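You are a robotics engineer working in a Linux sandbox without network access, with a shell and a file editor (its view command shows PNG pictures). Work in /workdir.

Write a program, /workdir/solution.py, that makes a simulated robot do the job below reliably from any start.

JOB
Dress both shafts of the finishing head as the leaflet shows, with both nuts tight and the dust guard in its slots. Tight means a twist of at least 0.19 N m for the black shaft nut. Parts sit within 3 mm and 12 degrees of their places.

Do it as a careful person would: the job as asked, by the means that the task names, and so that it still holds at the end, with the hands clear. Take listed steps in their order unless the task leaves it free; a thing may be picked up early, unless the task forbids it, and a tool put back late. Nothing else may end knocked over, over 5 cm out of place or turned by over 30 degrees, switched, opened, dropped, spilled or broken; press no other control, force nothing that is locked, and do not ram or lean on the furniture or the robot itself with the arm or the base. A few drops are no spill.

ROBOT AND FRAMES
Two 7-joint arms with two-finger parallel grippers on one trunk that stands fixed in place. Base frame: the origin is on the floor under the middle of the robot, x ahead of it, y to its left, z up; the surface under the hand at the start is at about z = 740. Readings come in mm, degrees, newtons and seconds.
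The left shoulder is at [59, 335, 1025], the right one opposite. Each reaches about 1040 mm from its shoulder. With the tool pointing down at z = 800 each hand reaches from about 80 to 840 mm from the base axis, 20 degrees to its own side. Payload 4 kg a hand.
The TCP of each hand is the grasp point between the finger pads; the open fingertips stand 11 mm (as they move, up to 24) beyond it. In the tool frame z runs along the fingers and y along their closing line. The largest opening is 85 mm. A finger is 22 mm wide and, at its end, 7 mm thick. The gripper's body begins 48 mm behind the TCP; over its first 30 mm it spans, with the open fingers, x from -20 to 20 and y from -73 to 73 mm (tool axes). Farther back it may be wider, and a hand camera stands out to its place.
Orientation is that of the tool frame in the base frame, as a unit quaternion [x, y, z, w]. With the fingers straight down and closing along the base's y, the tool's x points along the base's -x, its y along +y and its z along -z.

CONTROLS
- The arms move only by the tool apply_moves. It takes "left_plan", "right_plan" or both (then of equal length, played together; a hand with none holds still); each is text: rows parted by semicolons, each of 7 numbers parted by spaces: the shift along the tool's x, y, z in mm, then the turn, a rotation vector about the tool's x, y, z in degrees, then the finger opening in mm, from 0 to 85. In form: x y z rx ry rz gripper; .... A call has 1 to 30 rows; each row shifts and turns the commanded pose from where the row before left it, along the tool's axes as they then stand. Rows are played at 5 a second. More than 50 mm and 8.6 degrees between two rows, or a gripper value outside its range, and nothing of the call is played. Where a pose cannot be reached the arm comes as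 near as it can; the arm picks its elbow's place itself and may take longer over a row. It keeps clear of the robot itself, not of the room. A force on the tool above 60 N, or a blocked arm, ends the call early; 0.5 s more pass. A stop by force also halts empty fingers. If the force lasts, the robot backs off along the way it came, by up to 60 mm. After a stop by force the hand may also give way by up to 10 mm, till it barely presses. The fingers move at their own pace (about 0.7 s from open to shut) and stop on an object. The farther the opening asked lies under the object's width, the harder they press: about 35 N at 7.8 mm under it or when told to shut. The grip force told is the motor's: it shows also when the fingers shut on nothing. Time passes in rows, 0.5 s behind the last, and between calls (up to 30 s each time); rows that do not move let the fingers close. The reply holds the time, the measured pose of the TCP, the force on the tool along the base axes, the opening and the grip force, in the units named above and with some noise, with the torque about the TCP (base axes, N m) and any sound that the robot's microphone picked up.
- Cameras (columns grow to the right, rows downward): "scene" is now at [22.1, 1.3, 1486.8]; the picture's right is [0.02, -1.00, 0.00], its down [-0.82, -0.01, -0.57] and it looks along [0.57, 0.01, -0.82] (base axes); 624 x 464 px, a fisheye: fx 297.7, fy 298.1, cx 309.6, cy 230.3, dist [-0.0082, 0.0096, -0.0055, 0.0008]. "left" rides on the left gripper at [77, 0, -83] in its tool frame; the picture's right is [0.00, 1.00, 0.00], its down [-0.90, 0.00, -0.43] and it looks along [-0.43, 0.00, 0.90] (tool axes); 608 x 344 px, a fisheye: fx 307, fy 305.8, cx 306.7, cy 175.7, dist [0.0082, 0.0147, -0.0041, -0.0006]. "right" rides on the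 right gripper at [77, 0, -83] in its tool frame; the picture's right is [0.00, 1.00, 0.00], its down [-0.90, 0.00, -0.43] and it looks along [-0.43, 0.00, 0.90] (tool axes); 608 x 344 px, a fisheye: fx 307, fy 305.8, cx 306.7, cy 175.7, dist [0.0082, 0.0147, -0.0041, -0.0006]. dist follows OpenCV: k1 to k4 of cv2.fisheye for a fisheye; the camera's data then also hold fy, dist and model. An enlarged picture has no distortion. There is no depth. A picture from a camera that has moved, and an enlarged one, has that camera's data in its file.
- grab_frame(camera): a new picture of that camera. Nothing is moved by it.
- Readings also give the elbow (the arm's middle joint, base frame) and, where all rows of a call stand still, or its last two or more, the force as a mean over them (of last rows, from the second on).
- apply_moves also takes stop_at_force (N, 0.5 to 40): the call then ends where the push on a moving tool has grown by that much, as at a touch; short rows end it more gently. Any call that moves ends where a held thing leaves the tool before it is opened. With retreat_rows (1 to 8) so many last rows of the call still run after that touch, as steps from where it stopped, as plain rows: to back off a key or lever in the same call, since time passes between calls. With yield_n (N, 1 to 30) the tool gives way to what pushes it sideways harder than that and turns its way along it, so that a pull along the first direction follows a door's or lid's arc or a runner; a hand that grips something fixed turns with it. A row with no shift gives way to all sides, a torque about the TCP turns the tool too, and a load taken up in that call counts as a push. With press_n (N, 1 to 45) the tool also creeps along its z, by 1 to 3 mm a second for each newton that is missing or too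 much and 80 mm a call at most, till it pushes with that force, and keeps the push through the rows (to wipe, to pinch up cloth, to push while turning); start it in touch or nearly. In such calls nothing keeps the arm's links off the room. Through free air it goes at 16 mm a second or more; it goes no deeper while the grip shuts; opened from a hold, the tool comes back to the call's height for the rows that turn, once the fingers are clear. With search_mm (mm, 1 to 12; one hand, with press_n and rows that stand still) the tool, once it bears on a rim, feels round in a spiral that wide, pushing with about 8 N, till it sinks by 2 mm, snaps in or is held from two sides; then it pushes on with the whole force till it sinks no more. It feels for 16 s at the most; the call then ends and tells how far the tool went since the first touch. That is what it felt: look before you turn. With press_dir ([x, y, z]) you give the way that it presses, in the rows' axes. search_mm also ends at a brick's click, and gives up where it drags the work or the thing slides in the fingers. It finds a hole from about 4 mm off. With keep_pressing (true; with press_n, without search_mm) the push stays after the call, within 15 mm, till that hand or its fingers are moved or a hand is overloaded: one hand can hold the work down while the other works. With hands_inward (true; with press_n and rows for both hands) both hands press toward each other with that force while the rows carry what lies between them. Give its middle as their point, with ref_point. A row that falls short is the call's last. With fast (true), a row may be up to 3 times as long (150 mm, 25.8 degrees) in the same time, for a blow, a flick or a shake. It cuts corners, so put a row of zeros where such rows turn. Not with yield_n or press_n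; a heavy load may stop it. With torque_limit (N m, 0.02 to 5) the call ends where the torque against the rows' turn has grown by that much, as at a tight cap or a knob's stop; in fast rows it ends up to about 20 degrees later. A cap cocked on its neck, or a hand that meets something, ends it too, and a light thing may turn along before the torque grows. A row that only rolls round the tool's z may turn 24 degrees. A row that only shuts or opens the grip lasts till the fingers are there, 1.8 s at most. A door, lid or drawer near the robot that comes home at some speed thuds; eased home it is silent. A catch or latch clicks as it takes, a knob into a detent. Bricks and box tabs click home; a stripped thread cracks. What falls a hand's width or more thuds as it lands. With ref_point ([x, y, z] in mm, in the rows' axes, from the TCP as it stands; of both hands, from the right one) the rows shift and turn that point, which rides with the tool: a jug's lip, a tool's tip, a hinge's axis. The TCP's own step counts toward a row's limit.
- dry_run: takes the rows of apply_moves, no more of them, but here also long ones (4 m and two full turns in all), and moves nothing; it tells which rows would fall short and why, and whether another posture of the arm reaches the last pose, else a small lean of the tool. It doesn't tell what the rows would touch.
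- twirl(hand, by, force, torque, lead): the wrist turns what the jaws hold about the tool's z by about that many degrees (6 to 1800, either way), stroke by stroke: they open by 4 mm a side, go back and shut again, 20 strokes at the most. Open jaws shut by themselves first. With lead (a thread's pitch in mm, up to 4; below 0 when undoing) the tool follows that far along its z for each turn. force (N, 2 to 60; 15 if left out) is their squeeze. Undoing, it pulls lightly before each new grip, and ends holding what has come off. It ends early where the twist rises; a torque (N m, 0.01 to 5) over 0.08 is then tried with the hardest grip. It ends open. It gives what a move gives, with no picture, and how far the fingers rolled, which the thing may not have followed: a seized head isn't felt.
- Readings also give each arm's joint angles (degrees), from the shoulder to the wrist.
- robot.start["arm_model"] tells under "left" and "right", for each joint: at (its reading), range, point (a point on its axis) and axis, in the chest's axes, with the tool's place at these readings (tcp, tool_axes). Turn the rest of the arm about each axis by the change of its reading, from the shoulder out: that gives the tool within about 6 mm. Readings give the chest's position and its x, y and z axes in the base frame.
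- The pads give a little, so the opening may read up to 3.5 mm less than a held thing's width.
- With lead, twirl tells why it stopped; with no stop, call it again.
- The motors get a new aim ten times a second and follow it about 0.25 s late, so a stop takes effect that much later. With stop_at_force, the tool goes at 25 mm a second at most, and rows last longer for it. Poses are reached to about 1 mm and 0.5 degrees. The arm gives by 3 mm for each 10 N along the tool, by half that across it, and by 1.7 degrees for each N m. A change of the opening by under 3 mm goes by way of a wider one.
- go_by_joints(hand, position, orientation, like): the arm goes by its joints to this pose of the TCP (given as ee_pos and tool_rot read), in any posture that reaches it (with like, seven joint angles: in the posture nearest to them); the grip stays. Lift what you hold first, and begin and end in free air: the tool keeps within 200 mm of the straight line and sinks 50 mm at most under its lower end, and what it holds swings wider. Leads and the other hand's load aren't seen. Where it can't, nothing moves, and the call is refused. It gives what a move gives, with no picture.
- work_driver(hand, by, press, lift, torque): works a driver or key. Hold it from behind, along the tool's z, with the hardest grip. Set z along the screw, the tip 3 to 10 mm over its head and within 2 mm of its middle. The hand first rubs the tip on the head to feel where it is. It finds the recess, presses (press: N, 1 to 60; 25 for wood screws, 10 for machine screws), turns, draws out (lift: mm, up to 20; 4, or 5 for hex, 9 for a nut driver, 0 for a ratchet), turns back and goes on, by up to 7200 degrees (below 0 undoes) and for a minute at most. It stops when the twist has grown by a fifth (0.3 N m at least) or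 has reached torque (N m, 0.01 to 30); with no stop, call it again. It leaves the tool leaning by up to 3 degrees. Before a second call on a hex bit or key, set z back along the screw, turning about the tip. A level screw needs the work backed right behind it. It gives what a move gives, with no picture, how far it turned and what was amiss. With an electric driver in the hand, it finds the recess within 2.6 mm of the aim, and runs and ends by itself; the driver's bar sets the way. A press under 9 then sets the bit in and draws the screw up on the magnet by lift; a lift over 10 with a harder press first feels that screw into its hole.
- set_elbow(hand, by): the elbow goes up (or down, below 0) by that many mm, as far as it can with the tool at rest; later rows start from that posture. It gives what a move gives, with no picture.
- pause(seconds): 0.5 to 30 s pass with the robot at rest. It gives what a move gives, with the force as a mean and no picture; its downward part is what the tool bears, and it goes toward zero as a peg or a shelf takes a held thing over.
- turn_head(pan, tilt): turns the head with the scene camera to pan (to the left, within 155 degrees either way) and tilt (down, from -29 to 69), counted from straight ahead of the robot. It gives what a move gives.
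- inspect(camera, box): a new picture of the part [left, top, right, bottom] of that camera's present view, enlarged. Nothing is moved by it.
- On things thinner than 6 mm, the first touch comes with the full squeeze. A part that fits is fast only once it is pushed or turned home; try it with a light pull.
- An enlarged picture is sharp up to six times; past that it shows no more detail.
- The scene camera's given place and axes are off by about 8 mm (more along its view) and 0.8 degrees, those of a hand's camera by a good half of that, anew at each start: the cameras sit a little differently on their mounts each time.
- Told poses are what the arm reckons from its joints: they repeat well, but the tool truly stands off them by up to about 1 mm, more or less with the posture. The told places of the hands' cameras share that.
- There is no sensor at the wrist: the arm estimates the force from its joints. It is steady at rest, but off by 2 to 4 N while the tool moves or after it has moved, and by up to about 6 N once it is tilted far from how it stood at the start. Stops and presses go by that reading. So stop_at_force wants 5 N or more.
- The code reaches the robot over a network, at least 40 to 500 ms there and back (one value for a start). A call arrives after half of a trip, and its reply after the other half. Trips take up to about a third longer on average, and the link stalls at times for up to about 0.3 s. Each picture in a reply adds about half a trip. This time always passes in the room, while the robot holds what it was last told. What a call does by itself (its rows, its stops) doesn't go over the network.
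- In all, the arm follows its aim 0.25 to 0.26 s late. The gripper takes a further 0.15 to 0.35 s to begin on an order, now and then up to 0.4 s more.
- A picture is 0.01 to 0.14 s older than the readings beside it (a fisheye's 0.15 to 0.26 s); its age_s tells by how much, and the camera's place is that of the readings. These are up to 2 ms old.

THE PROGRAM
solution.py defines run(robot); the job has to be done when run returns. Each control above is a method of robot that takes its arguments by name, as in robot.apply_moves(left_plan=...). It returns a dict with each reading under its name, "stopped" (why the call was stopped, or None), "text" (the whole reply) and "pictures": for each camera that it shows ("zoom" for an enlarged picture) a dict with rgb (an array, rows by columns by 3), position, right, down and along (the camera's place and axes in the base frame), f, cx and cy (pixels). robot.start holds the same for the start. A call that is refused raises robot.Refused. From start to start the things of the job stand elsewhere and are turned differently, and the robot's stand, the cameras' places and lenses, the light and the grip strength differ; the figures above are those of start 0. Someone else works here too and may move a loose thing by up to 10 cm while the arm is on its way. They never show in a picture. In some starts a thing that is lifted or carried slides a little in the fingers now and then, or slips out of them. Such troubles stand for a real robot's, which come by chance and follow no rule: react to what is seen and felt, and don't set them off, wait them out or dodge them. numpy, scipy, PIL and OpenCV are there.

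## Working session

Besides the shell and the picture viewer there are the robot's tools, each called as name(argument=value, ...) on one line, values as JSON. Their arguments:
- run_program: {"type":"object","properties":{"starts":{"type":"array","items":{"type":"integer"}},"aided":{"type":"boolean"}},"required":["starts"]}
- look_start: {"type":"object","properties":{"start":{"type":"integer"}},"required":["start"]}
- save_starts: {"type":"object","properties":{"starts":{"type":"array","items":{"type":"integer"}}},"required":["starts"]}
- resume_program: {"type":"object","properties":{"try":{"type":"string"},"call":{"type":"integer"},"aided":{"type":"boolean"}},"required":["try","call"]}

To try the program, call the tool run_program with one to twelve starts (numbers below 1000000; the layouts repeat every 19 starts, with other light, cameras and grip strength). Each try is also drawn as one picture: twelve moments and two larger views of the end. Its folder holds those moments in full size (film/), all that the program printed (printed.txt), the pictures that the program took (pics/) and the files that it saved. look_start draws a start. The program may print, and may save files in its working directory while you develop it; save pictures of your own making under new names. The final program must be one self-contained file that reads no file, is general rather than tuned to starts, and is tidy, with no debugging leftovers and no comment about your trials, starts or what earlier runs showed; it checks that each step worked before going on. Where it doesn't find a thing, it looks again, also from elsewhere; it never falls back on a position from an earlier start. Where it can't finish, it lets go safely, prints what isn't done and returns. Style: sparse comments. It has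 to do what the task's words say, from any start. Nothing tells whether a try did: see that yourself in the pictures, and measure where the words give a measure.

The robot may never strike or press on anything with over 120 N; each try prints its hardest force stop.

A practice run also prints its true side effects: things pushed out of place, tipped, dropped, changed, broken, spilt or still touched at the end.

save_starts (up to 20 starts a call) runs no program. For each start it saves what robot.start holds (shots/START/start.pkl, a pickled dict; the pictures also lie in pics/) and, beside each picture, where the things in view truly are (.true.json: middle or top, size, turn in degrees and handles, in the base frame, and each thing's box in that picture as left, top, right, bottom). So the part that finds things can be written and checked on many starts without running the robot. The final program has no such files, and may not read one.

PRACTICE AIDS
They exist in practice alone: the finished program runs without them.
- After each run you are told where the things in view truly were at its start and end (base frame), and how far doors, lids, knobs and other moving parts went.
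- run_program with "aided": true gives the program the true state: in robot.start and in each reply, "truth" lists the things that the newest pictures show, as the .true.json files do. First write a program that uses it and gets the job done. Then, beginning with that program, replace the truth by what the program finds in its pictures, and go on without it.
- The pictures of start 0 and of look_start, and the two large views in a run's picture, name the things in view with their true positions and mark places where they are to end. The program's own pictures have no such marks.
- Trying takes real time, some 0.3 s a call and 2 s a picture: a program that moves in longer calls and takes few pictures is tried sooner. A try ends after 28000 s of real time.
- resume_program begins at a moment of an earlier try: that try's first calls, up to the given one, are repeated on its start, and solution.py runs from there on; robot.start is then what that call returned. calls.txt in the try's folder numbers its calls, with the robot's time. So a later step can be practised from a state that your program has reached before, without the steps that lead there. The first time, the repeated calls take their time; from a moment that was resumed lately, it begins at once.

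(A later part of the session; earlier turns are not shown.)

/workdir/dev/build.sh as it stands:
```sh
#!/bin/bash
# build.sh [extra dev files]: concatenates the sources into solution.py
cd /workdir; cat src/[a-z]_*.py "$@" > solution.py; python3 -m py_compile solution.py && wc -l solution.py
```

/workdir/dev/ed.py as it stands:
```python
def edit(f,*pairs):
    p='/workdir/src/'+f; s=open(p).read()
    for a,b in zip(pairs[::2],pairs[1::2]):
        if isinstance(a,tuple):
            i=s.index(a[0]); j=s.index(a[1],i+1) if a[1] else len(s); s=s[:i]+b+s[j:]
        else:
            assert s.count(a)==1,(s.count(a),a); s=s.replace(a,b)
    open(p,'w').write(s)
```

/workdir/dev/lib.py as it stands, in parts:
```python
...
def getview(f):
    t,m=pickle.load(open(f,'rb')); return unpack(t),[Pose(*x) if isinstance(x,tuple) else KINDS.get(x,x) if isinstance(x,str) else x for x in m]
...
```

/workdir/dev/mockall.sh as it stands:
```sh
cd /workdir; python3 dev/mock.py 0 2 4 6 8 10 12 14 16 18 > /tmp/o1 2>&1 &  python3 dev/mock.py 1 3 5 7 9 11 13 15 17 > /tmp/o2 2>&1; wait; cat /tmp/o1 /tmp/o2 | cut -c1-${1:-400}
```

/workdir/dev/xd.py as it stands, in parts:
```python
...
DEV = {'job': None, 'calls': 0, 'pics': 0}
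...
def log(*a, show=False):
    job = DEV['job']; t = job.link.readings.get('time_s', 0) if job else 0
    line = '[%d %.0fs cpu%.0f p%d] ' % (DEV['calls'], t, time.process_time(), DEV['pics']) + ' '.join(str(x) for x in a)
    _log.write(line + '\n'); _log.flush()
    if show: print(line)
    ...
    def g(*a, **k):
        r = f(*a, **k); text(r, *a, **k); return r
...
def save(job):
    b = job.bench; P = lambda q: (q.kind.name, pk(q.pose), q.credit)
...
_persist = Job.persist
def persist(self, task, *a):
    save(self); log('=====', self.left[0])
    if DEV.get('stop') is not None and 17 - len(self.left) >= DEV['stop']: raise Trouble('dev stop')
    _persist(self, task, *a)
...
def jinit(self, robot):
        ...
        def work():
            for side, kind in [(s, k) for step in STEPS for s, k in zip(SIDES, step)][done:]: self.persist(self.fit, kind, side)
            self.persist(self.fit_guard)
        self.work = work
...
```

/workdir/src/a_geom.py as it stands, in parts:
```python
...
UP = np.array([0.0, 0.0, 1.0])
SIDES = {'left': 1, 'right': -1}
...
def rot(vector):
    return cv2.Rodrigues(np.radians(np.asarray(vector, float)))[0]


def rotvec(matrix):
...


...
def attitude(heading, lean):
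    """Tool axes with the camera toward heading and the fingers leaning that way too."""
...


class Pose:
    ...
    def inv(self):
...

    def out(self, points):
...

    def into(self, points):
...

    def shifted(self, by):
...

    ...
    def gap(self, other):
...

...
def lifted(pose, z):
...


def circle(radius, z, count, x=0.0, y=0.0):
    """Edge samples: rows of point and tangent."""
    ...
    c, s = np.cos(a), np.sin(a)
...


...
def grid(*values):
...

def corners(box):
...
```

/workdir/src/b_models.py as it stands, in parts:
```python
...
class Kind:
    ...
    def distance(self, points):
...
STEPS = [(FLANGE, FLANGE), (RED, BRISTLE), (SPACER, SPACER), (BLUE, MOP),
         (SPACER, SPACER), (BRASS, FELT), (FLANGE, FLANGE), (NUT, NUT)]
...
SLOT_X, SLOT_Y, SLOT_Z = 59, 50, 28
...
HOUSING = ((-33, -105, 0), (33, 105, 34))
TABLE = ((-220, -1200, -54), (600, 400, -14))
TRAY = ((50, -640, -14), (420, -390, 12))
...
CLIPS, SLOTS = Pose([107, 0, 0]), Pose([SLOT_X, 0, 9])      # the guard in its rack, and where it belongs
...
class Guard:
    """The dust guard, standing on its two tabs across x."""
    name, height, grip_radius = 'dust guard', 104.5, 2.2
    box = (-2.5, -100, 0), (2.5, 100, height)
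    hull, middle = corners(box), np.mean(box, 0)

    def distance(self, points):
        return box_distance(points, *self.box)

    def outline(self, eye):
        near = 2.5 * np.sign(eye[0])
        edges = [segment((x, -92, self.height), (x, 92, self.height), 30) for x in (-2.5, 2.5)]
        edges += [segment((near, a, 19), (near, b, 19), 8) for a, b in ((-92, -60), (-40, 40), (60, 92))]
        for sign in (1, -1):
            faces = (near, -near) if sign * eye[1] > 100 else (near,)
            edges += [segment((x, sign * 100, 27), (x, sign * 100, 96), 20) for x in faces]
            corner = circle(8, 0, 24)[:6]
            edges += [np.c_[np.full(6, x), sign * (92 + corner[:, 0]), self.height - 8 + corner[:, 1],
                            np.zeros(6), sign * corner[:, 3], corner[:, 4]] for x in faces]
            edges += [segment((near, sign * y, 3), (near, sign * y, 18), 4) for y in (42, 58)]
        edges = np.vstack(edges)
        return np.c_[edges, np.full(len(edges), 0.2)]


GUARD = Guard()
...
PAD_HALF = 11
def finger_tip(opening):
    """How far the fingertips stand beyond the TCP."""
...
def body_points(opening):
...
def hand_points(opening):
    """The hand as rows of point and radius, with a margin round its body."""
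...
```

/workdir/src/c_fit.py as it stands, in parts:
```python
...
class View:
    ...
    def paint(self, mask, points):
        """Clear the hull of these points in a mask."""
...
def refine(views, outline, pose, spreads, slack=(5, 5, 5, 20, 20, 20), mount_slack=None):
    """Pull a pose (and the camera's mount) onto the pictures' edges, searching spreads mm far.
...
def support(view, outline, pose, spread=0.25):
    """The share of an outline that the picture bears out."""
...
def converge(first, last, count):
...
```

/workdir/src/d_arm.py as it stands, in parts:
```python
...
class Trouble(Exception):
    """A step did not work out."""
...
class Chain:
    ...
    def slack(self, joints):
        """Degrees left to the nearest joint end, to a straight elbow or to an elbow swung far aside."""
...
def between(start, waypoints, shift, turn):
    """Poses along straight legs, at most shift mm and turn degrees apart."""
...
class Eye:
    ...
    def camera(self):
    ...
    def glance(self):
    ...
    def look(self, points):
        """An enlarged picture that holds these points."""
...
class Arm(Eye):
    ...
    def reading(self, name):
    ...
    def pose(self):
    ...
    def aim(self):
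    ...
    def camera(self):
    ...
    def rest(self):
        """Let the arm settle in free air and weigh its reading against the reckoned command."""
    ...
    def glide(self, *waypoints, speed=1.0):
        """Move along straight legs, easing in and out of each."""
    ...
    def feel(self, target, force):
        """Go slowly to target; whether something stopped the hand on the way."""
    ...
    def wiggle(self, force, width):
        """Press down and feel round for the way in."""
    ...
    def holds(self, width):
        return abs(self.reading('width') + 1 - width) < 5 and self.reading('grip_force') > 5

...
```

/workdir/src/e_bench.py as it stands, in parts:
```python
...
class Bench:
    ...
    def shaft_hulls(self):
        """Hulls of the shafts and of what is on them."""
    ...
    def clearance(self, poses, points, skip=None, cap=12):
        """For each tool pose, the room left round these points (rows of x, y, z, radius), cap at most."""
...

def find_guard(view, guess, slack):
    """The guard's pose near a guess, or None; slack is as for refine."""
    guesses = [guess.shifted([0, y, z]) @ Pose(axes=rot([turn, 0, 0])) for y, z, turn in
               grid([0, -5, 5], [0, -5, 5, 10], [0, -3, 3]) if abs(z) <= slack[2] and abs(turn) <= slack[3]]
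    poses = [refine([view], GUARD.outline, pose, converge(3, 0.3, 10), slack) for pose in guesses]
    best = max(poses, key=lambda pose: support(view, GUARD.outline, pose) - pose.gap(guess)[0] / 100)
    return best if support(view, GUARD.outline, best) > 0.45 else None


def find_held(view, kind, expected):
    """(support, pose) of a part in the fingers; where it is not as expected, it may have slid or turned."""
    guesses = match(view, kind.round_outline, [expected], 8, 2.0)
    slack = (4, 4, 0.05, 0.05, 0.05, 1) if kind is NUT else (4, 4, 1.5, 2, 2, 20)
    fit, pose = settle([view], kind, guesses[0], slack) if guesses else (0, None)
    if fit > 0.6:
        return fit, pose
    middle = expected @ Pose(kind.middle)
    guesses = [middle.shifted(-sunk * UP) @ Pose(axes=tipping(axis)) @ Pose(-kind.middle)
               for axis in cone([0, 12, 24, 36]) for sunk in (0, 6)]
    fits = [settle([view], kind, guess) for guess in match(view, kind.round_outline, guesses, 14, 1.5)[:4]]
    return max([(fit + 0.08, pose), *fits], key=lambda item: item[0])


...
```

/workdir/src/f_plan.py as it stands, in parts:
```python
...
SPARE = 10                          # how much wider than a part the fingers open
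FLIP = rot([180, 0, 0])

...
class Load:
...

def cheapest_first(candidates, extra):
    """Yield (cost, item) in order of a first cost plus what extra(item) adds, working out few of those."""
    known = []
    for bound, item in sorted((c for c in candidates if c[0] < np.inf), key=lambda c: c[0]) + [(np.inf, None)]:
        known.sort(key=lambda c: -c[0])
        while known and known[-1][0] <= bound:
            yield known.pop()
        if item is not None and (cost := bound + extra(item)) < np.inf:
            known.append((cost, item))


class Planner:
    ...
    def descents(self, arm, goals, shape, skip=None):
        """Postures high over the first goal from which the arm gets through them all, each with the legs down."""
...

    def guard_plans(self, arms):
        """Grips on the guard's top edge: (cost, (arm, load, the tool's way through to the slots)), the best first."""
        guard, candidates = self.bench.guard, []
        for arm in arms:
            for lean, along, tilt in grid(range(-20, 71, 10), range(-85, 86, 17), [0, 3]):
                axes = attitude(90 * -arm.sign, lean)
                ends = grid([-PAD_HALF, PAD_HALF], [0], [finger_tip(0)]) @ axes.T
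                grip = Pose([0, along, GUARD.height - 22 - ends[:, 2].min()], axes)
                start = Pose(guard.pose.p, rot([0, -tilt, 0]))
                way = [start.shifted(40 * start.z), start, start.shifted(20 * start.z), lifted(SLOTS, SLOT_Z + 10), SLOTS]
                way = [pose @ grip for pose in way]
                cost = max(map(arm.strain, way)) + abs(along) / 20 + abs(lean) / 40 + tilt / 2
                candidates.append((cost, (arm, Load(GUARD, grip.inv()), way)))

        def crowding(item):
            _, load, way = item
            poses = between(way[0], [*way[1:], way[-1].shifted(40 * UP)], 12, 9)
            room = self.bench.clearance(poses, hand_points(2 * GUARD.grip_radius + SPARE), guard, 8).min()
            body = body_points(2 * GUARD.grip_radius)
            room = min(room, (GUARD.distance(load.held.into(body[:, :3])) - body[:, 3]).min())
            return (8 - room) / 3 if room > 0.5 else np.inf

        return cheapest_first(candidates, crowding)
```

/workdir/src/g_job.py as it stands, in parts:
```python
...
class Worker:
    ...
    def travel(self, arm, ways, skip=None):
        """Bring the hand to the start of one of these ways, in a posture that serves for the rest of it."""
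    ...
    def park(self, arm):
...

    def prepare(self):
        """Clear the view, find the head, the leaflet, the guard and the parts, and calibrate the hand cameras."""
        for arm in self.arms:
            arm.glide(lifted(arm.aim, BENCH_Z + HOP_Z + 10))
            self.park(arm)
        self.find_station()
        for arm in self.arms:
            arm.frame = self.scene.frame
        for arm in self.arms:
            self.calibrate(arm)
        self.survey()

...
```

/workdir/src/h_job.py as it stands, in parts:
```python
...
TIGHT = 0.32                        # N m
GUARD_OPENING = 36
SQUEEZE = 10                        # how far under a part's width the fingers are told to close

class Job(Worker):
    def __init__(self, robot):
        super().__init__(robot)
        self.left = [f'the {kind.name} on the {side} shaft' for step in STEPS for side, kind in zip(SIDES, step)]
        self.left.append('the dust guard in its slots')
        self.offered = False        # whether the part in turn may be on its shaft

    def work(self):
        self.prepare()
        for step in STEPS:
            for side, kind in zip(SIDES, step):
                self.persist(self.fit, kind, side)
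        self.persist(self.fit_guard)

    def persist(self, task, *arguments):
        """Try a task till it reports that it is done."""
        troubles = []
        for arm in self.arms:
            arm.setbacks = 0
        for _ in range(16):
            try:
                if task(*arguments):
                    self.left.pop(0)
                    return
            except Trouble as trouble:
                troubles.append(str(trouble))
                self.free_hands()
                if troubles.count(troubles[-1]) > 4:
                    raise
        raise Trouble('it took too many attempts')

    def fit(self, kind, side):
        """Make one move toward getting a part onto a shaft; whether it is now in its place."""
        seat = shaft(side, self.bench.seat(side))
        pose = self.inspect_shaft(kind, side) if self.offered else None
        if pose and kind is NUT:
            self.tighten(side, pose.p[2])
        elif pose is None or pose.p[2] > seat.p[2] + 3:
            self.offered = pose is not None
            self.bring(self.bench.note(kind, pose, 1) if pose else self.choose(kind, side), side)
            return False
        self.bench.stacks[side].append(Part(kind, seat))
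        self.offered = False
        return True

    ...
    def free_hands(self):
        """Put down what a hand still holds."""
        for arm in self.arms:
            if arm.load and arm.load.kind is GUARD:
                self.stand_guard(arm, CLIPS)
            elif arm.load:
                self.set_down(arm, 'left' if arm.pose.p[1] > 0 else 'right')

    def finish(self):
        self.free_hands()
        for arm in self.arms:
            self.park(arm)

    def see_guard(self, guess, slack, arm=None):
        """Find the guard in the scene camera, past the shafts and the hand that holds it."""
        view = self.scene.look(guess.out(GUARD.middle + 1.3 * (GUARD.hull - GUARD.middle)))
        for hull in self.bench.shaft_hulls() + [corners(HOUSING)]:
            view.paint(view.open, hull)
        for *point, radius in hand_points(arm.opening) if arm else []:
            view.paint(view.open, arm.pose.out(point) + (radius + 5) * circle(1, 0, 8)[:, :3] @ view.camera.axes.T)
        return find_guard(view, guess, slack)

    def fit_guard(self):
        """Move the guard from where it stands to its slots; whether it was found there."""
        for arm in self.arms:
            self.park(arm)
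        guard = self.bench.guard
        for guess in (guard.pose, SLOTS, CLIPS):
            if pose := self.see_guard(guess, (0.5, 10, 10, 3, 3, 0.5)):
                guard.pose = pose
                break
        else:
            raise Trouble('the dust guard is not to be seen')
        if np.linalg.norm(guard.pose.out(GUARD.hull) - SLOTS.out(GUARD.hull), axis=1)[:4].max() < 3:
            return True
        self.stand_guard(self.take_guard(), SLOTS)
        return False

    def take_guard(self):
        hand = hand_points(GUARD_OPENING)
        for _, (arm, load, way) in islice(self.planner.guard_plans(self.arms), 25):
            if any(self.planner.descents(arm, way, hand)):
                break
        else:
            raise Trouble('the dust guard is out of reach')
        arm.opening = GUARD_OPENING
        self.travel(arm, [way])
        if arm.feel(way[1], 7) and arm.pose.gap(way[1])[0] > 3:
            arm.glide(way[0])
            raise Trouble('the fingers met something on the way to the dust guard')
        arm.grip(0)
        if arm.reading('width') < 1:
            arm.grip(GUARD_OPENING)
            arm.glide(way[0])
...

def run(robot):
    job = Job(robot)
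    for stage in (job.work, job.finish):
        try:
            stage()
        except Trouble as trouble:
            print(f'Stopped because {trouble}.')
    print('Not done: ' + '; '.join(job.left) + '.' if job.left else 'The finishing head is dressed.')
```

```bash
cd /workdir; cat > /tmp/e1.py <<'EOF'
exec(open('/workdir/dev/ed.py').read())
edit('b_models.py', "name, height, grip_radius = 'dust guard', 104.5, 2.2", "name, height, grip_radius = 'dust guard', 104.5, 2.5",
 "TABLE = ((-220", "SLOT_BLOCKS = [((SLOT_X - 7, y - 13, 0), (SLOT_X + 7, y + 13, SLOT_Z + 0.5)) for y in (SLOT_Y, -SLOT_Y)]\nTABLE = ((-220")
edit('d_arm.py', "return abs(self.reading('width') + 1 - width) < 5 and", "return abs(self.reading('width') + 1 - width) < min(5, 0.6 * width) and")
edit('e_bench.py', ("def find_guard", "def find_held"), '''def find_guard(view, guess, slack):
    """The guard's pose near a guess, or None; slack is as for refine."""
    top = Pose(GUARD.height * UP)
    guesses = [guess.shifted([0, y, z]) @ top @ Pose(axes=rot([turn, 0, 0])) @ top.inv()
               for y, z, turn in grid([0, -5, 5], range(-30, 11, 3), range(-12, 13, 2))
               if (abs(np.array([y, z, turn])) <= slack[1:4]).all()]
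    guesses.sort(key=lambda pose: -support(view, GUARD.outline, pose, 1.5))
    poses = [refine([view], GUARD.outline, pose, converge(2, 0.3, 10), slack) for pose in [guess, *guesses[:8]]]
    best = max(poses, key=lambda pose: support(view, GUARD.outline, pose) - pose.gap(guess)[0] / 200)
    return best if support(view, GUARD.outline, best) > 0.5 else None


''')
edit('f_plan.py', "def cheapest_first", '''def drawn_out(guard):
    """The guard's pose raised along its tabs, so far that it may slide in the fingers and still pass the slots."""
    return guard.shifted((SLOT_Z + 25 - guard.p[2]) * guard.z)


def cheapest_first''',
"FLIP = rot([180, 0, 0])", "GUARD_OPENING = 36\nFLIP = rot([180, 0, 0])",
("    def guard_plans", None), '''    def guard_plans(self, arms):
        """Grips on the guard's top edge: (cost, (arm, load, the guard's way to the slots)), the best first."""
        guard, candidates = self.bench.guard, []
        choices = grid(range(-20, 71, 10), range(-85, 86, 17), [0, 3, 5], [30, 22])
        for arm, (lean, along, tilt, depth) in product(arms, choices):
            axes = attitude(90 * -arm.sign, lean)
            ends = grid([-PAD_HALF, PAD_HALF], [0], [finger_tip(0)]) @ axes.T
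            grip = Pose([0, along, GUARD.height - depth - ends[:, 2].min()], axes)
            start = Pose(guard.pose.p, rot([0, -tilt, 0]))
            way = [pose @ grip for pose in (drawn_out(start), start, drawn_out(start), drawn_out(SLOTS), SLOTS)]
            cost = max(map(arm.strain, way)) + abs(along) / 20 + abs(lean) / 40 + tilt / 2 - depth / 8
            candidates.append((cost, (arm, Load(GUARD, grip.inv()), way)))

        def crowding(item):
            _, load, way = item
            poses = between(way[0], [*way[1:], way[-2]], 12, 9)
            body = body_points(2 * GUARD.grip_radius)
            room = min(*self.bench.clearance(poses, hand_points(2 * GUARD.grip_radius + SPARE), guard, 8),
                       *self.bench.clearance(way[:2], hand_points(GUARD_OPENING), guard, 8),
                       *GUARD.distance(load.held.into(body[:, :3])) - body[:, 3] + 2)
            return (8 - room) / 3 if room > 0.5 else np.inf

        return cheapest_first(candidates, crowding)
''')
edit('h_job.py', "GUARD_OPENING = 36\n", "",
"self.offered = False        # whether the part in turn may be on its shaft", "self.offered = False        # whether the part in turn has been brought to its place",
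("            if arm.load and arm.load.kind is GUARD:", "            elif arm.load:"), '''            if arm.load and arm.load.kind is GUARD:
                self.stand_guard(arm, self.bench.guard.pose)
                self.leave_guard(arm)
''',
("    def see_guard", "def run(robot)"), '''    def see_guard(self, guess, slack, arm=None):
        """Find the guard in the scene camera, past the shafts and the hand that holds it."""
        view = self.scene.look(guess.out(GUARD.middle + 1.4 * (GUARD.hull - GUARD.middle)))
        for hull in self.bench.shaft_hulls() + [corners(box) for box in (HOUSING, *SLOT_BLOCKS)]:
            view.paint(view.open, hull)
        for *point, radius in hand_points(arm.opening) if arm else []:
            view.paint(view.open, arm.pose.out(point) + (radius + 5) * circle(1, 0, 8)[:, :3] @ view.camera.axes.T)
        return find_guard(view, guess, slack)

    def fit_guard(self):
        """Make one move toward getting the guard into its slots; whether it is now there."""
        for arm in self.arms:
            self.park(arm)
        if self.offered and stands_at(self.see_guard(SLOTS, (0.5, 1, 5, 3, 1, 0.5)), SLOTS):
            return True
        self.offered = False
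        for guess in (self.bench.guard.pose, CLIPS, SLOTS):
            if pose := self.see_guard(guess, (0.5, 10, 10, 3, 3, 0.5)):
                self.bench.guard.pose = pose
                break
        else:
            raise Trouble('the dust guard is not to be seen')
        arm = self.take_guard()
        if not self.stand_guard(arm, SLOTS):
            raise Trouble('the dust guard does not go into its slots')
        self.leave_guard(arm)
        self.offered = True
        return False

    def take_guard(self):
        hand = hand_points(GUARD_OPENING)
        for _, (arm, load, way) in islice(self.planner.guard_plans(self.arms), 25):
            if any(self.planner.descents(arm, way, hand)):
                break
        else:
            raise Trouble('the dust guard is out of reach')
        arm.opening = GUARD_OPENING
        self.travel(arm, [way])
        if arm.feel(way[1], 7) and arm.pose.gap(way[1])[0] > 3:
            arm.glide(way[0])
            raise Trouble('the fingers met something on the way to the dust guard')
        arm.grip(0)
        arm.load, self.bench.guard.pose = load, way[1] @ load.held
        return arm

    def regard_guard(self, arm):
        """See how far the guard has slid or turned in the fingers."""
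        if not arm.holds(2 * GUARD.grip_radius):
            self.leave_guard(arm)
            raise Trouble('the dust guard slipped out of the fingers')
        if seen := self.see_guard(arm.pose @ arm.load.held, (0.3, 10, 30, 12, 0.2, 0.2), arm):
            arm.load = Load(GUARD, arm.pose.inv() @ seen)

    def stand_guard(self, arm, place):
        """Draw the held guard out and lower it with its tabs into the slots or the clips; whether they went home."""
        for _ in range(4):
            for over in (drawn_out(arm.aim @ arm.load.held), drawn_out(place)):
                for _ in range(3):
                    arm.feel(over @ arm.load.held.inv(), 12)
                    arm.rest()
                    self.regard_guard(arm)
                    if over.gap(arm.pose @ arm.load.held)[0] < 4:
                        break
            arm.glide(drawn_out(place) @ arm.load.held.inv(), speed=0.3)
            home = place.shifted(-2 * place.z) @ arm.load.held.inv()
            if arm.feel(home, 6) and arm.level > place.p[2] + 3 and arm.holds(2 * GUARD.grip_radius):
                arm.wiggle(8, 3)
                arm.feel(home, 6)
            self.regard_guard(arm)
            if stands_at(arm.pose @ arm.load.held, place):
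                self.bench.guard.pose = place
                return True
        return False

    def leave_guard(self, arm):
        arm.grip(2 * GUARD.grip_radius + SPARE)
        arm.load = None
        arm.glide(lifted(arm.aim, SLOTS.p[2] + GUARD.height + 45), speed=0.5)


def stands_at(guard, place):
    """Whether the guard is seen in the plane and at the height of this place."""
    tabs = grid([0], [-SLOT_Y, SLOT_Y], [0])
    return guard is not None and abs(guard.out(tabs) - place.out(tabs))[:, ::2].max() < 3


''')
EOF
python3 /tmp/e1.py; head -16 src/a_geom.py; grep -n "def clearance" -A32 src/e_bench.py; cat dev/mock.py | head -150
```

```text
"""Dress both shafts of the finishing head, tighten the nuts and fit the dust guard."""
from dataclasses import dataclass, field
from itertools import islice

import cv2
import numpy as np
from scipy.spatial.transform import Rotation

UP = np.array([0.0, 0.0, 1.0])
SIDES = {'left': 1, 'right': -1}


# ---------------------------------------------------------------- geometry (mm, degrees)

def unit(v):
    return v / np.maximum(np.linalg.norm(v, axis=-1, keepdims=True), 1e-12)
203:    def clearance(self, poses, points, skip=None, cap=12):
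204-        """For each tool pose, the room left round these points (rows of x, y, z, radius), cap at most."""
205-        placed = np.array([pose.out(points[:, :3]) for pose in poses])
206-        room = np.full(placed.shape[:2], float(cap))
207-        radii = np.broadcast_to(points[:, 3], room.shape)
208-        reach = (radii + cap + 8)[..., None]
209-        low, high = placed - reach, placed + reach
210-        lowest, highest = low.min((0, 1)), high.max((0, 1))
211-        for hull, distance in self.obstacles(skip):
212-            if (highest > hull.min(0)).all() and (lowest < hull.max(0)).all():
213-                near = ((high > hull.min(0)) & (low < hull.max(0))).all(-1)
214-                room[near] = np.minimum(room[near], distance(placed[near]) - radii[near])
215-        return room.min(1)
216-
217-
218-def find_head(view):
219-    """The middle of the largest teal patch at bench height, in the base frame."""
220-    xs, ys = np.arange(250, 950, 4.0), np.arange(-600, 600, 4.0)
221-    plane = grid(xs, ys, [BENCH_Z + 20])
222-    red, blue, _ = np.moveaxis(view.sample(shades(view), view.project(plane).reshape(len(ys), len(xs), 2)), -1, 0)
223-    teal = (red < -0.28) & (abs(blue - 0.08) < 0.17)
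224-    fill = cv2.blur(teal.astype(np.float32), (29, 61)) - cv2.blur(teal.astype(np.float32), (59, 91))
225-    return plane[fill.argmax()] - [8, 0, 20] if fill.max() > 0.25 else None
226-
227-
228-def find_leaflet(view):
229-    lean = rot([0, LEAFLET_LEAN, 0])
230-    guesses = [Pose([230, 90, TABLE_Z], rot([0, 0, turn]) @ lean) for turn in range(-21, 22, 3)]
231-    poses = [refine([view], leaflet_outline, pose, converge(8, 1, 10), (30, 30, 1, 0.3, 0.3, 5))
232-             for pose in match(view, leaflet_outline, guesses, 160, 0.2)[:4]]
233-    best = max(poses, key=lambda pose: support(view, leaflet_outline, pose), default=None)
234-    return best if best and support(view, leaflet_outline, best) > 0.5 else None
235-
import sys; argv=sys.argv; sys.argv=argv[:1]
exec(open('/workdir/dev/t16.py').read())
import os; REFUSE=os.environ.get('REFUSE')
class Mock:
    class Refused(Exception): pass
    def __init__(s,n):
        s.start=pickle.load(open('/workdir/shots/%d/start.pkl'%n,'rb')); s.r=dict(s.start); s.t=0; s.short=s.hops=0
        s.ch={h:Chain(s.start,h) for h in SIDES}; s.j={h:np.array(s.start[h+'_joint angles']) for h in SIDES}
        s.c={h:s.ch[h].forward(s.j[h])[0] for h in SIDES}; s.reply()
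    def reply(s):
        for h in SIDES:
            s.r[h+'_ee_pos']=s.c[h].p; s.r[h+'_tool_rot']=Rotation.from_matrix(s.c[h].axes).as_quat(); s.r[h+'_joint angles']=s.j[h]
        s.r.update(stopped=None,text='',time_s=s.t); return dict(s.r)
    def apply_moves(s,left_plan=None,right_plan=None,**k):
        h='left' if left_plan else 'right'
        for row in (left_plan or right_plan).split(';'):
            v=np.array(row.split(),float); assert np.linalg.norm(v[:3])<=50 and np.linalg.norm(v[3:6])<=8.6 or np.linalg.norm(v[:5])<3 and abs(v[5])<=24,v
            s.c[h]=s.c[h]@Pose(v[:3],rot(v[3:6])); j=s.ch[h].step(s.j[h],s.c[h]); s.t+=.2
            if j is None or (j<s.ch[h].limits[:,0]).any() or (j>s.ch[h].limits[:,1]).any(): s.short+=1
            else: s.j[h]=j
        s.t+=1; return s.reply()
    def pause(s,seconds): s.t+=seconds; return s.reply()
    def dry_run(s,**k): return {'text':'every row is in reach'}
    def twirl(s,**k): return dict(s.reply(),stopped='torque asked for')
    def go_by_joints(s,hand,position,orientation,like):
        if REFUSE and s.loaded(): raise s.Refused('no')
        T=Pose(position,Rotation.from_quat(orientation).as_matrix()); j=np.array(like,float); a=s.ch[hand].forward(j)[0]
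        for x in np.linspace(.1,1,10): j=s.ch[hand].step(j,a.toward(T,x))
        s.j[hand],s.c[hand]=j,T; s.t+=8; s.hops+=abs(position[1])<715; return s.reply()
def sim(n):
    r=Mock(n); _,b=world(n); F,P=layout(n); out=[]
    free=lambda c:[p for p in c if all(np.linalg.norm(q.middle[:2]-p[:2])>q.kind.radius+30 for q in b.parts)][0]
    while len(b.loose(NUT))<2: b.parts.append(Part(NUT,Pose(free([[-90,-60,0],[-180,-18,-14],[-100,0,0],[20,-200,0],[20,200,0],[-90,-130,0],[-100,40,0],[-20,240,0]])) if n!=5 else Pose([165,-163,-14]),1))
    while len(b.loose(SPACER))<4: b.parts.append(Part(SPACER,Pose([163,-80,-14]),1))
    for q in b.parts: q.pose=grounded(q.kind,q.pose)
    def ti(self,*a):
        Exception.__init__(self,*a)
        if 'too many' not in a[0] and 'refused' not in a[0]: out.append('[%s: %s]'%(sys._getframe(1).f_code.co_name+'<'+sys._getframe(2).f_code.co_name+'<'+sys._getframe(3).f_code.co_name,a[0][4:]))
    Trouble.__init__=ti
    import signal
    def alarm(*a): raise TimeoutError
    signal.signal(signal.SIGALRM,alarm); signal.alarm(240)
    class V:
        def __init__(s,a): s.camera=a.camera()
    class J(Job):
        def find_station(s): s.scene.frame=Pose(F); s.bench.__dict__.update(b.__dict__)
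        def survey(s): [s.park(a) for a in s.arms]
        def regard_load(s,a): pass
        def pick(s,plan):
            if plan.relay: out.append('relay-'+plan.part.kind.colour)
            Job.pick(s,plan)
        def stand_guard(s,arm,place): out.append('guard %s lean %.0f y %.0f'%(arm.name,angle_between(arm.load.held.z,-UP),arm.load.held.inv().p[1])); Job.stand_guard(s,arm,place)
        def drag(s,*a): out.append('drag'); Job.drag(s,*a); a[0].pose=Pose([*a[0].middle[:2],floor_height(a[0].middle[None])[0]])
    r.r['left_width']=r.r['right_width']=5
    Arm.holds=lambda s,w:True; Eye.look=lambda s,p:V(s); Eye.glance=lambda s:V(s); Bench.survey=lambda s,v:[]
    G=globals(); G['colour_mask']=lambda *a:None; G['fit_head']=lambda vs,seed:(setattr(seed,'mount',Pose()),(Pose(),5))[1]
    G['identify']=lambda vs,m,k,mid,*a:(1,min(b.loose(k),key=lambda q:np.linalg.norm(q.middle-mid)).pose)
    G['settle']=lambda vs,k,p,*a,**kw:(1,p); G['find_on_shaft']=lambda v,k,seat,t:(1,seat)
    J.see_guard=lambda s,g,*a:g
    job=J(r); r.loaded=lambda:any(a.load for a in job.arms); t=time.time()
    try: job.work(); job.finish()
    except (Trouble,TimeoutError) as e: out.append('STOP %s'%job.left[0]+str([(q.kind.colour,q.middle.round().tolist()) for q in b.parts]))
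    print(n,'cpu %.0f sim %.0f short %d hops %d'%(time.time()-t,r.t,r.short,r.hops),*[o for k,o in enumerate(out) if o not in out[max(0,k-2):k]],flush=True)
for n in map(int,argv[1:]): sim(n)
```

```bash
cd /workdir; cat > /tmp/e2.py <<'EOF'
exec(open('/workdir/dev/ed.py').read())
edit('a_geom.py', "from itertools import islice", "from itertools import islice, product")
edit('h_job.py', ("    def work(self):", "    def fit(self"), '''    def work(self):
        self.prepare()
        for step in STEPS:
            for side, kind in zip(SIDES, step):
                self.persist(self.fit, kind, side)
                self.left.pop(0)
        self.persist(self.fit_guard)
        self.left.pop(0)

    def persist(self, task, *arguments):
        """Try a task, beginning with free hands each time, till it reports that it is done."""
        troubles = []
        for arm in self.arms:
            arm.setbacks = 0
        for _ in range(16):
            try:
                self.free_hands()
                if task(*arguments):
                    return
            except Trouble as trouble:
                troubles.append(str(trouble))
                if troubles.count(troubles[-1]) > (2 if 'to be found' in troubles[-1] else 4):
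                    raise
        raise Trouble('it took too many attempts')

''',
("    def finish(self):", "    def see_guard"), '''    def finish(self):
        self.persist(self.withdraw)

''',
'''        for arm in self.arms:
            self.park(arm)
        if self.offered and stands_at''', '''        self.withdraw()
        if self.offered and stands_at''')
edit('g_job.py', '''    def prepare(self):''', '''    def withdraw(self):
        for arm in self.arms:
            self.park(arm)
        return True

    def prepare(self):''', '''        for arm in self.arms:
            self.park(arm)
        self.scene.glance()''', '''        self.withdraw()
        self.scene.glance()''')
EOF
python3 /tmp/e2.py
sed -i "s/arm.load.held.inv().p\[1\])); Job.stand_guard(s,arm,place)/arm.load.held.inv().p[1])+' z %.0f tilt %.0f'%(arm.load.held.inv().p[2],angle_between(s.bench.guard.pose.z,UP))); return Job.stand_guard(s,arm,place)/" dev/mock.py
cat > dev/t40.py <<'EOF'
exec(open('/workdir/dev/lib.py').read())
ims=[]
for f in sorted(glob.glob('/workdir/runs/0[23]*/v*_guard.pkl')):
    v,(r,g)=getview(f)
    if g.p[0]>100 and g.p[2]<5: continue
    for b in SLOT_BLOCKS: v.paint(v.open,corners(b))
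    t=time.time()
    home=g.p[2]<12
    p=find_guard(v,g,(0.5,1,5,3,1,0.5) if home else (0.3,10,30,12,.2,.2))
    print(f.split('runs/')[1][:-10],'home' if home else 'held',r and (r.p-g.p).round(1),'->',p and (p.p-g.p).round(1),p and rotvec(p.axes@g.axes.T).round(1)[0],p and round(support(v,GUARD.outline,p),2),'%.1fs'%(time.time()-t), stands_at(p,SLOTS) if home else '')
EOF
python3 dev/t40.py 2>&1 | cut -c1-130
```

```text
020_start7/v097 held [ 0.  -0.5  1.9] -> [ 0.  -0.5  2. ] 0.2 0.89 0.9s 
020_start7/v098 home [0.  0.3 0.5] -> [-0.   0.2  0.6] -0.2 0.96 0.2s True
024_start0/v095 held [-0.  -0.3  1.1] -> [-0.  -0.3  1.2] 0.1 0.87 0.6s 
024_start0/v096 home [0.  0.2 0.1] -> [-0.   0.2  0.2] -0.1 0.89 0.1s True
024_start3/v095 held [0.  1.5 0.8] -> [0.  1.4 0.9] 0.4 0.9 0.6s 
024_start3/v096 home [-0.  -0.  -0.1] -> [-0.1  0.1  0. ] -0.2 0.96 0.2s True
024_start30/v107 held [0.  0.2 0.1] -> [-0.   0.1  0.1] 0.1 0.91 0.9s 
024_start30/v108 home [-0.  -0.1  0.4] -> [-0.1 -0.1  0.5] 0.1 0.96 0.2s True
024_start36/v102 held [ 0.  -0.5  0.9] -> [ 0.  -0.5  0.9] -0.1 0.83 0.8s 
024_start36/v103 home [-0.  -0.   0.3] -> [-0.  -0.   0.3] 0.1 0.95 0.2s True
025_start12/v101 held [-0.  -0.4  0.7] -> [-0.  -0.4  0.7] 0.2 0.82 1.0s 
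025_start12/v102 home [-0.  -0.7  0.3] -> [-0.1 -0.4  0.5] 0.0 0.88 0.2s True
027_start5/v101 held [ 0.  -0.5  1.4] -> [-0.  -0.5  1.5] 0.1 0.93 1.0s 
027_start5/v102 home [-0.   0.3  0.5] -> [-0.   0.3  0.5] 0.0 0.97 0.2s True
027_start6/v096 held [0.  0.4 0.8] -> [-0.   0.4  0.8] 0.0 0.88 0.7s 
027_start6/v097 home [-0.  -0.9  0.4] -> [-0.1 -0.8  0.5] 0.1 0.96 0.1s True
027_start9/v100 held [ 0.  -0.6  1.1] -> [-0.  -0.6  1.2] -0.1 0.89 0.7s 
027_start9/v101 home [0.  0.1 1. ] -> [-0. -0.  1.] 0.1 0.97 0.1s True
030_start1/v219 held [ 0.  -0.7  1.3] -> [ 0.  -0.7  1.3] -0.4 0.83 0.8s 
030_start1/v220 home [ 0.  -3.6  0.9] -> [0. 0. 1.] -0.0 0.94 0.1s True
030_start1/v221 held [0.  3.4 0.6] -> [-0.   3.4  0.7] 0.1 0.85 0.6s 
030_start1/v222 home [ 0.  -3.5  0.9] -> [0.  0.  0.9] -0.0 0.94 0.1s True
030_start1/v223 held [0.  3.3 0.3] -> [0.  3.3 0.3] -0.1 0.87 0.6s 
030_start1/v224 home [ 0.  -4.5  0.5] -> [0.  0.  0.5] -0.1 0.94 0.1s True
030_start1/v225 held [0.  4.9 1.4] -> [0.  4.9 1.4] 0.2 0.83 0.6s 
030_start1/v226 home [ 0.  -3.6  1. ] -> [ 0.  -0.   1.1] -0.0 0.94 0.1s True
030_start1/v227 held [ 0.   2.8 -0.3] -> [-0.   2.8 -0.2] -0.0 0.86 0.6s 
030_start1/v228 held [-0.   2.3 -0.3] -> [-0.   2.3 -0.2] 1.6 0.93 0.6s 
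030_start1/v229 home [ 0.  -3.5  0.9] -> [ 0.  -0.   0.9] 0.0 0.94 0.1s True
030_start1/v230 held [0.  3.2 0.9] -> [0.  3.2 0.9] -0.2 0.85 0.6s 
030_start1/v231 home [ 0.  -3.5  0.9] -> [ 0.  -0.   0.9] 0.0 0.94 0.1s True
030_start1/v232 held [ 0.   3.4 -0. ] -> [0.  3.4 0. ] -0.0 0.82 0.9s 
030_start1/v233 home [0.  2.7 0.9] -> [-0.  -0.   1.1] -0.1 0.94 0.1s True
030_start1/v234 held [ 0.  -2.3  0.3] -> [ 0.  -2.3  0.4] -0.0 0.84 0.7s 
030_start1/v235 held [ 0.   2.  -0.1] -> [0. 2. 0.] 1.6 0.88 0.8s 
030_start1/v236 home [ 0.  -3.5  0.6] -> [0.  0.  0.6] -0.1 0.94 0.1s True
030_start1/v237 held [0.  3.8 1. ] -> [0.  3.8 1.1] -0.1 0.84 0.6s 
030_start1/v238 home [0. 3. 1.] -> [-0.  -0.   1.1] -0.1 0.94 0.1s True
030_start1/v239 held [ 0.  -3.1  0.7] -> [-0.  -3.   0.8] -0.2 0.87 0.6s 
030_start1/v240 home [0.  3.1 0.8] -> [ 0.  -0.   0.8] 0.1 0.94 0.1s True
030_start1/v241 held [-0.  -3.1  1. ] -> [-0.  -3.1  1. ] -0.1 0.87 0.9s 
030_start1/v242 home [ 0.  -3.4  0.9] -> [ 0. -0.  1.] 0.0 0.94 0.2s True
030_start1/v243 held [0.1 3.4 1.1] -> [0.  3.4 1.4] 0.1 0.83 0.7s 
030_start1/v244 home [ 0.  -3.3  0.9] -> [0.  0.  0.9] -0.1 0.94 0.1s True
030_start1/v245 held [0.  4.1 0.2] -> [0.  4.1 0.2] -0.0 0.88 0.6s 
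030_start1/v246 home [0.  3.5 1. ] -> [0.  0.  1.1] -0.1 0.94 0.1s True
030_start1/v247 held [ 0.  -3.3 -0.2] -> [-0.  -3.3 -0.2] -0.2 0.87 0.7s 
030_start1/v248 home [0.  3.  1.1] -> [0.  0.  1.1] -0.0 0.94 0.1s True
030_start1/v249 held None -> [ -0.    0.  -19.6] 0.6 0.79 0.8s 
030_start1/v250 held None -> [  0.   -5.3 -18.9] -0.6 0.94 0.8s 
030_start1/v251 held None -> [ -0.1  -7.1 -18.5] -1.4 0.93 0.7s 
030_start1/v252 held None -> [ -0.   -5.  -17.5] -0.9 0.76 0.6s 
030_start1/v253 held None -> None None None 0.6s 
030_start1/v254 held None -> None None None 0.7s 
030_start1/v255 held None -> None None None 0.9s 
030_start1/v256 held None -> None None None 0.9s 
030_start1/v257 held None -> None None None 1.0s 
030_start1/v258 held None -> None None None 0.9s 
030_start1/v259 held None -> None None None 0.8s 
030_start1/v260 held None -> None None None 1.0s 
030_start15/v108 held [-0.1 -0.4 -0.2] -> [-0.1 -0.3 -0.2] -0.2 0.93 0.9s 
030_start15/v109 home [ 0.   0.1 -0. ] -> [0.  0.2 0. ] -0.0 0.97 0.1s True
030_start4/v193 held [-0.   1.8 -5.1] -> [ 0.   1.5 -9.6] -1.2 0.64 0.8s 
030_start4/v194 home [-0.   0.   0.4] -> [ 0.  -0.   0.4] 0.4 0.95 0.2s True
030_start8/v121 held [ 0.  -0.3  0.9] -> [ 0.  -0.3  0.9] -0.2 0.85 0.9s 
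030_start8/v122 home [-0.  -3.9  0.3] -> [-0.   0.   0.4] 0.1 0.95 0.1s True
030_start8/v123 held [0.  3.4 0.8] -> [0.  3.4 0.8] -0.2 0.84 0.8s 
030_start8/v124 home [-0. -4. -0.] -> [-0.1 -0.   0.2] -0.1 0.96 0.1s True
030_start8/v125 held [0.  2.7 2.2] -> [0.  2.7 2.2] -0.2 0.87 0.9s 
030_start8/v126 home [-0.  -4.6  0.5] -> [-0.   0.   0.6] 0.1 0.96 0.1s True
030_start8/v127 held [0.  3.5 0.9] -> [0.  3.5 0.9] -0.3 0.9 0.6s 
030_start8/v128 home [-0.  -4.   0.1] -> [-0.1 -0.   0.2] -0.1 0.96 0.2s True
030_start8/v129 held [0.  3.3 0.7] -> [0.  3.3 0.7] 0.2 0.88 0.6s 
030_start8/v130 home [ 0.  -3.9  0.5] -> [0.  0.  0.7] -0.1 0.95 0.1s True
030_start8/v131 held [0.  4.  0.9] -> [0.  4.  0.9] -0.2 0.91 0.5s 
030_start8/v132 home [-0.  -3.8  0.6] -> [-0.  -0.   0.7] -0.0 0.96 0.1s True
030_start8/v133 held [ 0.   3.  -0.3] -> [-0.   3.  -0.3] 0.0 0.91 0.6s 
030_start8/v134 home [-0.  -4.7  0.6] -> [-0.   0.   0.7] -0.1 0.97 0.1s True
030_start8/v135 held [0.  3.2 0. ] -> [-0.   3.3  0.1] -0.4 0.9 0.5s 
030_start8/v136 home [-0.  -3.9  0.7] -> [-0.   0.   0.7] -0.0 0.96 0.2s True
030_start8/v137 held [-0.   3.9  0.5] -> [0.  3.9 0.5] -0.2 0.9 0.8s 
030_start8/v138 home [-0.   0.2  0.4] -> [-0.  -0.   0.5] -0.0 0.96 0.1s True
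```

```bash
cd /workdir; bash dev/mockall.sh 260
```

```text
0 cpu 25 sim 858 short 0 hops 3 relay-dark guard right lean 20 y 17 z 101 tilt 0
2 cpu 27 sim 893 short 13 hops 6 relay-dark guard right lean 20 y 17 z 101 tilt 0
4 cpu 49 sim 918 short 5 hops 7 drag guard right lean 30 y 34 z 101 tilt 5
6 cpu 26 sim 902 short 18 hops 7 relay-dark guard right lean 0 y 0 z 99 tilt 0
8 cpu 49 sim 907 short 31 hops 7 drag guard left lean 20 y 0 z 101 tilt 0
10 cpu 22 sim 884 short 0 hops 5 guard right lean 20 y 17 z 101 tilt 0
no park
12 cpu 46 sim 874 short 35 hops 10 [travel<calibrate<prepare: left arm finds no clear way] drag guard right lean 0 y 0 z 99 tilt 5
14 cpu 43 sim 923 short 0 hops 8 drag relay-dark guard right lean 20 y 17 z 101 tilt 0
16 cpu 28 sim 972 short 7 hops 12 relay-dark guard right lean 0 y 0 z 99 tilt 0
18 cpu 29 sim 905 short 5 hops 6 relay-dark guard right lean 0 y 0 z 99 tilt 0
1 cpu 29 sim 905 short 0 hops 9 relay-dark guard left lean 20 y 0 z 101 tilt 0
3 cpu 34 sim 966 short 0 hops 11 relay-dark guard right lean 0 y 0 z 99 tilt 0
5 cpu 31 sim 910 short 0 hops 10 [travel<calibrate<prepare: right arm finds no clear way] guard right lean 0 y 0 z 99 tilt 0
7 cpu 27 sim 916 short 4 hops 9 relay-dark guard right lean 0 y 0 z 99 tilt 0
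9 cpu 30 sim 906 short 0 hops 3 [travel<calibrate<prepare: right arm finds no clear way] relay-dark guard right lean 0 y 0 z 99 tilt 0
11 cpu 41 sim 872 short 0 hops 3 drag relay-dark guard right lean 20 y 17 z 101 tilt 0
13 cpu 24 sim 865 short 0 hops 8 guard right lean 0 y 0 z 99 tilt 0
no park
15 cpu 34 sim 985 short 4 hops 13 [travel<calibrate<prepare: right arm finds no clear way] relay-dark guard right lean 0 y 0 z 99 tilt 0
17 cpu 48 sim 941 short 2 hops 6 drag relay-dark guard right lean 20 y 17 z 101 tilt 5
```

```bash
cd /workdir; cat > dev/x8.py <<'EOF'

def work(self):
    self.prepare()
    self.left = self.left[-1:]
    self.persist(self.fit_guard); self.left.pop(0)
Job.work = work
_take = Job.take_guard
def take_guard(self):
    arm = _take(self)
    if self.scene.frame.p[1] > -100 and not DEV.get('slid'):
        DEV['slid'] = True
        arm.grip(20); arm.glide(arm.aim.shifted(15 * UP)); arm.grip(0); log('forced slide')
    return arm
Job.take_guard = take_guard
EOF
python3 - <<'EOF'
s=open('/workdir/dev/xd.py').read()
s=s.replace("""            for side, kind in [(s, k) for step in STEPS for s, k in zip(SIDES, step)][done:]: self.persist(self.fit, kind, side)
            self.persist(self.fit_guard)""","""            for side, kind in [(s, k) for step in STEPS for s, k in zip(SIDES, step)][done:]: self.persist(self.fit, kind, side); self.left.pop(0)
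            self.persist(self.fit_guard); self.left.pop(0)""")
s=s.replace("""    save(self); log('=====', self.left[0])
""","""    if task.__name__ == 'withdraw': return _persist(self, task)
    save(self); log('=====', self.left[0])
""")
open('/workdir/dev/xd.py','w').write(s)
EOF
cat dev/xc.py; bash dev/build.sh dev/xd.py dev/x8.py
```

```text
# forced drops, to practise the recovery
CH={'p':0.3,'armed':False,'used':False,'rng':None,'broken':set()}
_play=Arm.play
def play(self,poses,**o):
    if CH['armed'] and self.load and not o and len(poses)>5 and abs(abs(poses[-1].p[1])-68)<25 and abs(poses[-1].p[0])<25 and poses[-1].p[2]<280:
        CH['armed']=False; CH['used']=True
        k=int(CH['rng'].integers(len(poses)//3,min(len(poses),27))) if len(poses)<60 else 20
        rows=[self.frame@p for p in poses[:k+3]]
        text=plan_text(self.commanded,rows,self.opening).split(';')+['0 0 0 0 0 0 0']*(k+3-len(rows))
        text=[t if i<k else t.rsplit(' ',1)[0]+' %.1f'%(self.opening+SQUEEZE+5) for i,t in enumerate(text)]
        self.link('apply_moves',**{self.name+'_plan':';'.join(text)}); self.anchor()
        log('DROP',self.load.kind.name,self.pose.p,show=True)
        return dict(_play(self,[self.aim]),stopped='dev drop')
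    return _play(self,poses,**o)
Arm.play=play
_hover=Job.hover
def hover(self,arm,side):
    if CH['rng'] is None: CH['rng']=np.random.default_rng(int(abs(arm.frame.p[0])*1000))
    CH['armed']=not CH['used'] and CH['rng'].random()<CH['p']
    try: _hover(self,arm,side)
    finally: CH['armed']=False
Job.hover=hover
_p2=Job.persist
def persist2(self,task,*a):
    CH['used']=False
    if a and a[0] is NUT and a[1] in CH['broken']: self.left.pop(0); return
    try: _p2(self,task,*a)
    except Trouble:
        log('GAVE UP',self.left.pop(0),show=True); self.offered=False; CH['broken'].update(a[1:])
        for q in self.bench.parts:
            if q.dropped: q.dropped=False; q.failed+=[Pose()]*5
    if CH['used']: log('recovered?',show=True)
Job.persist=persist2
2142 solution.py
```

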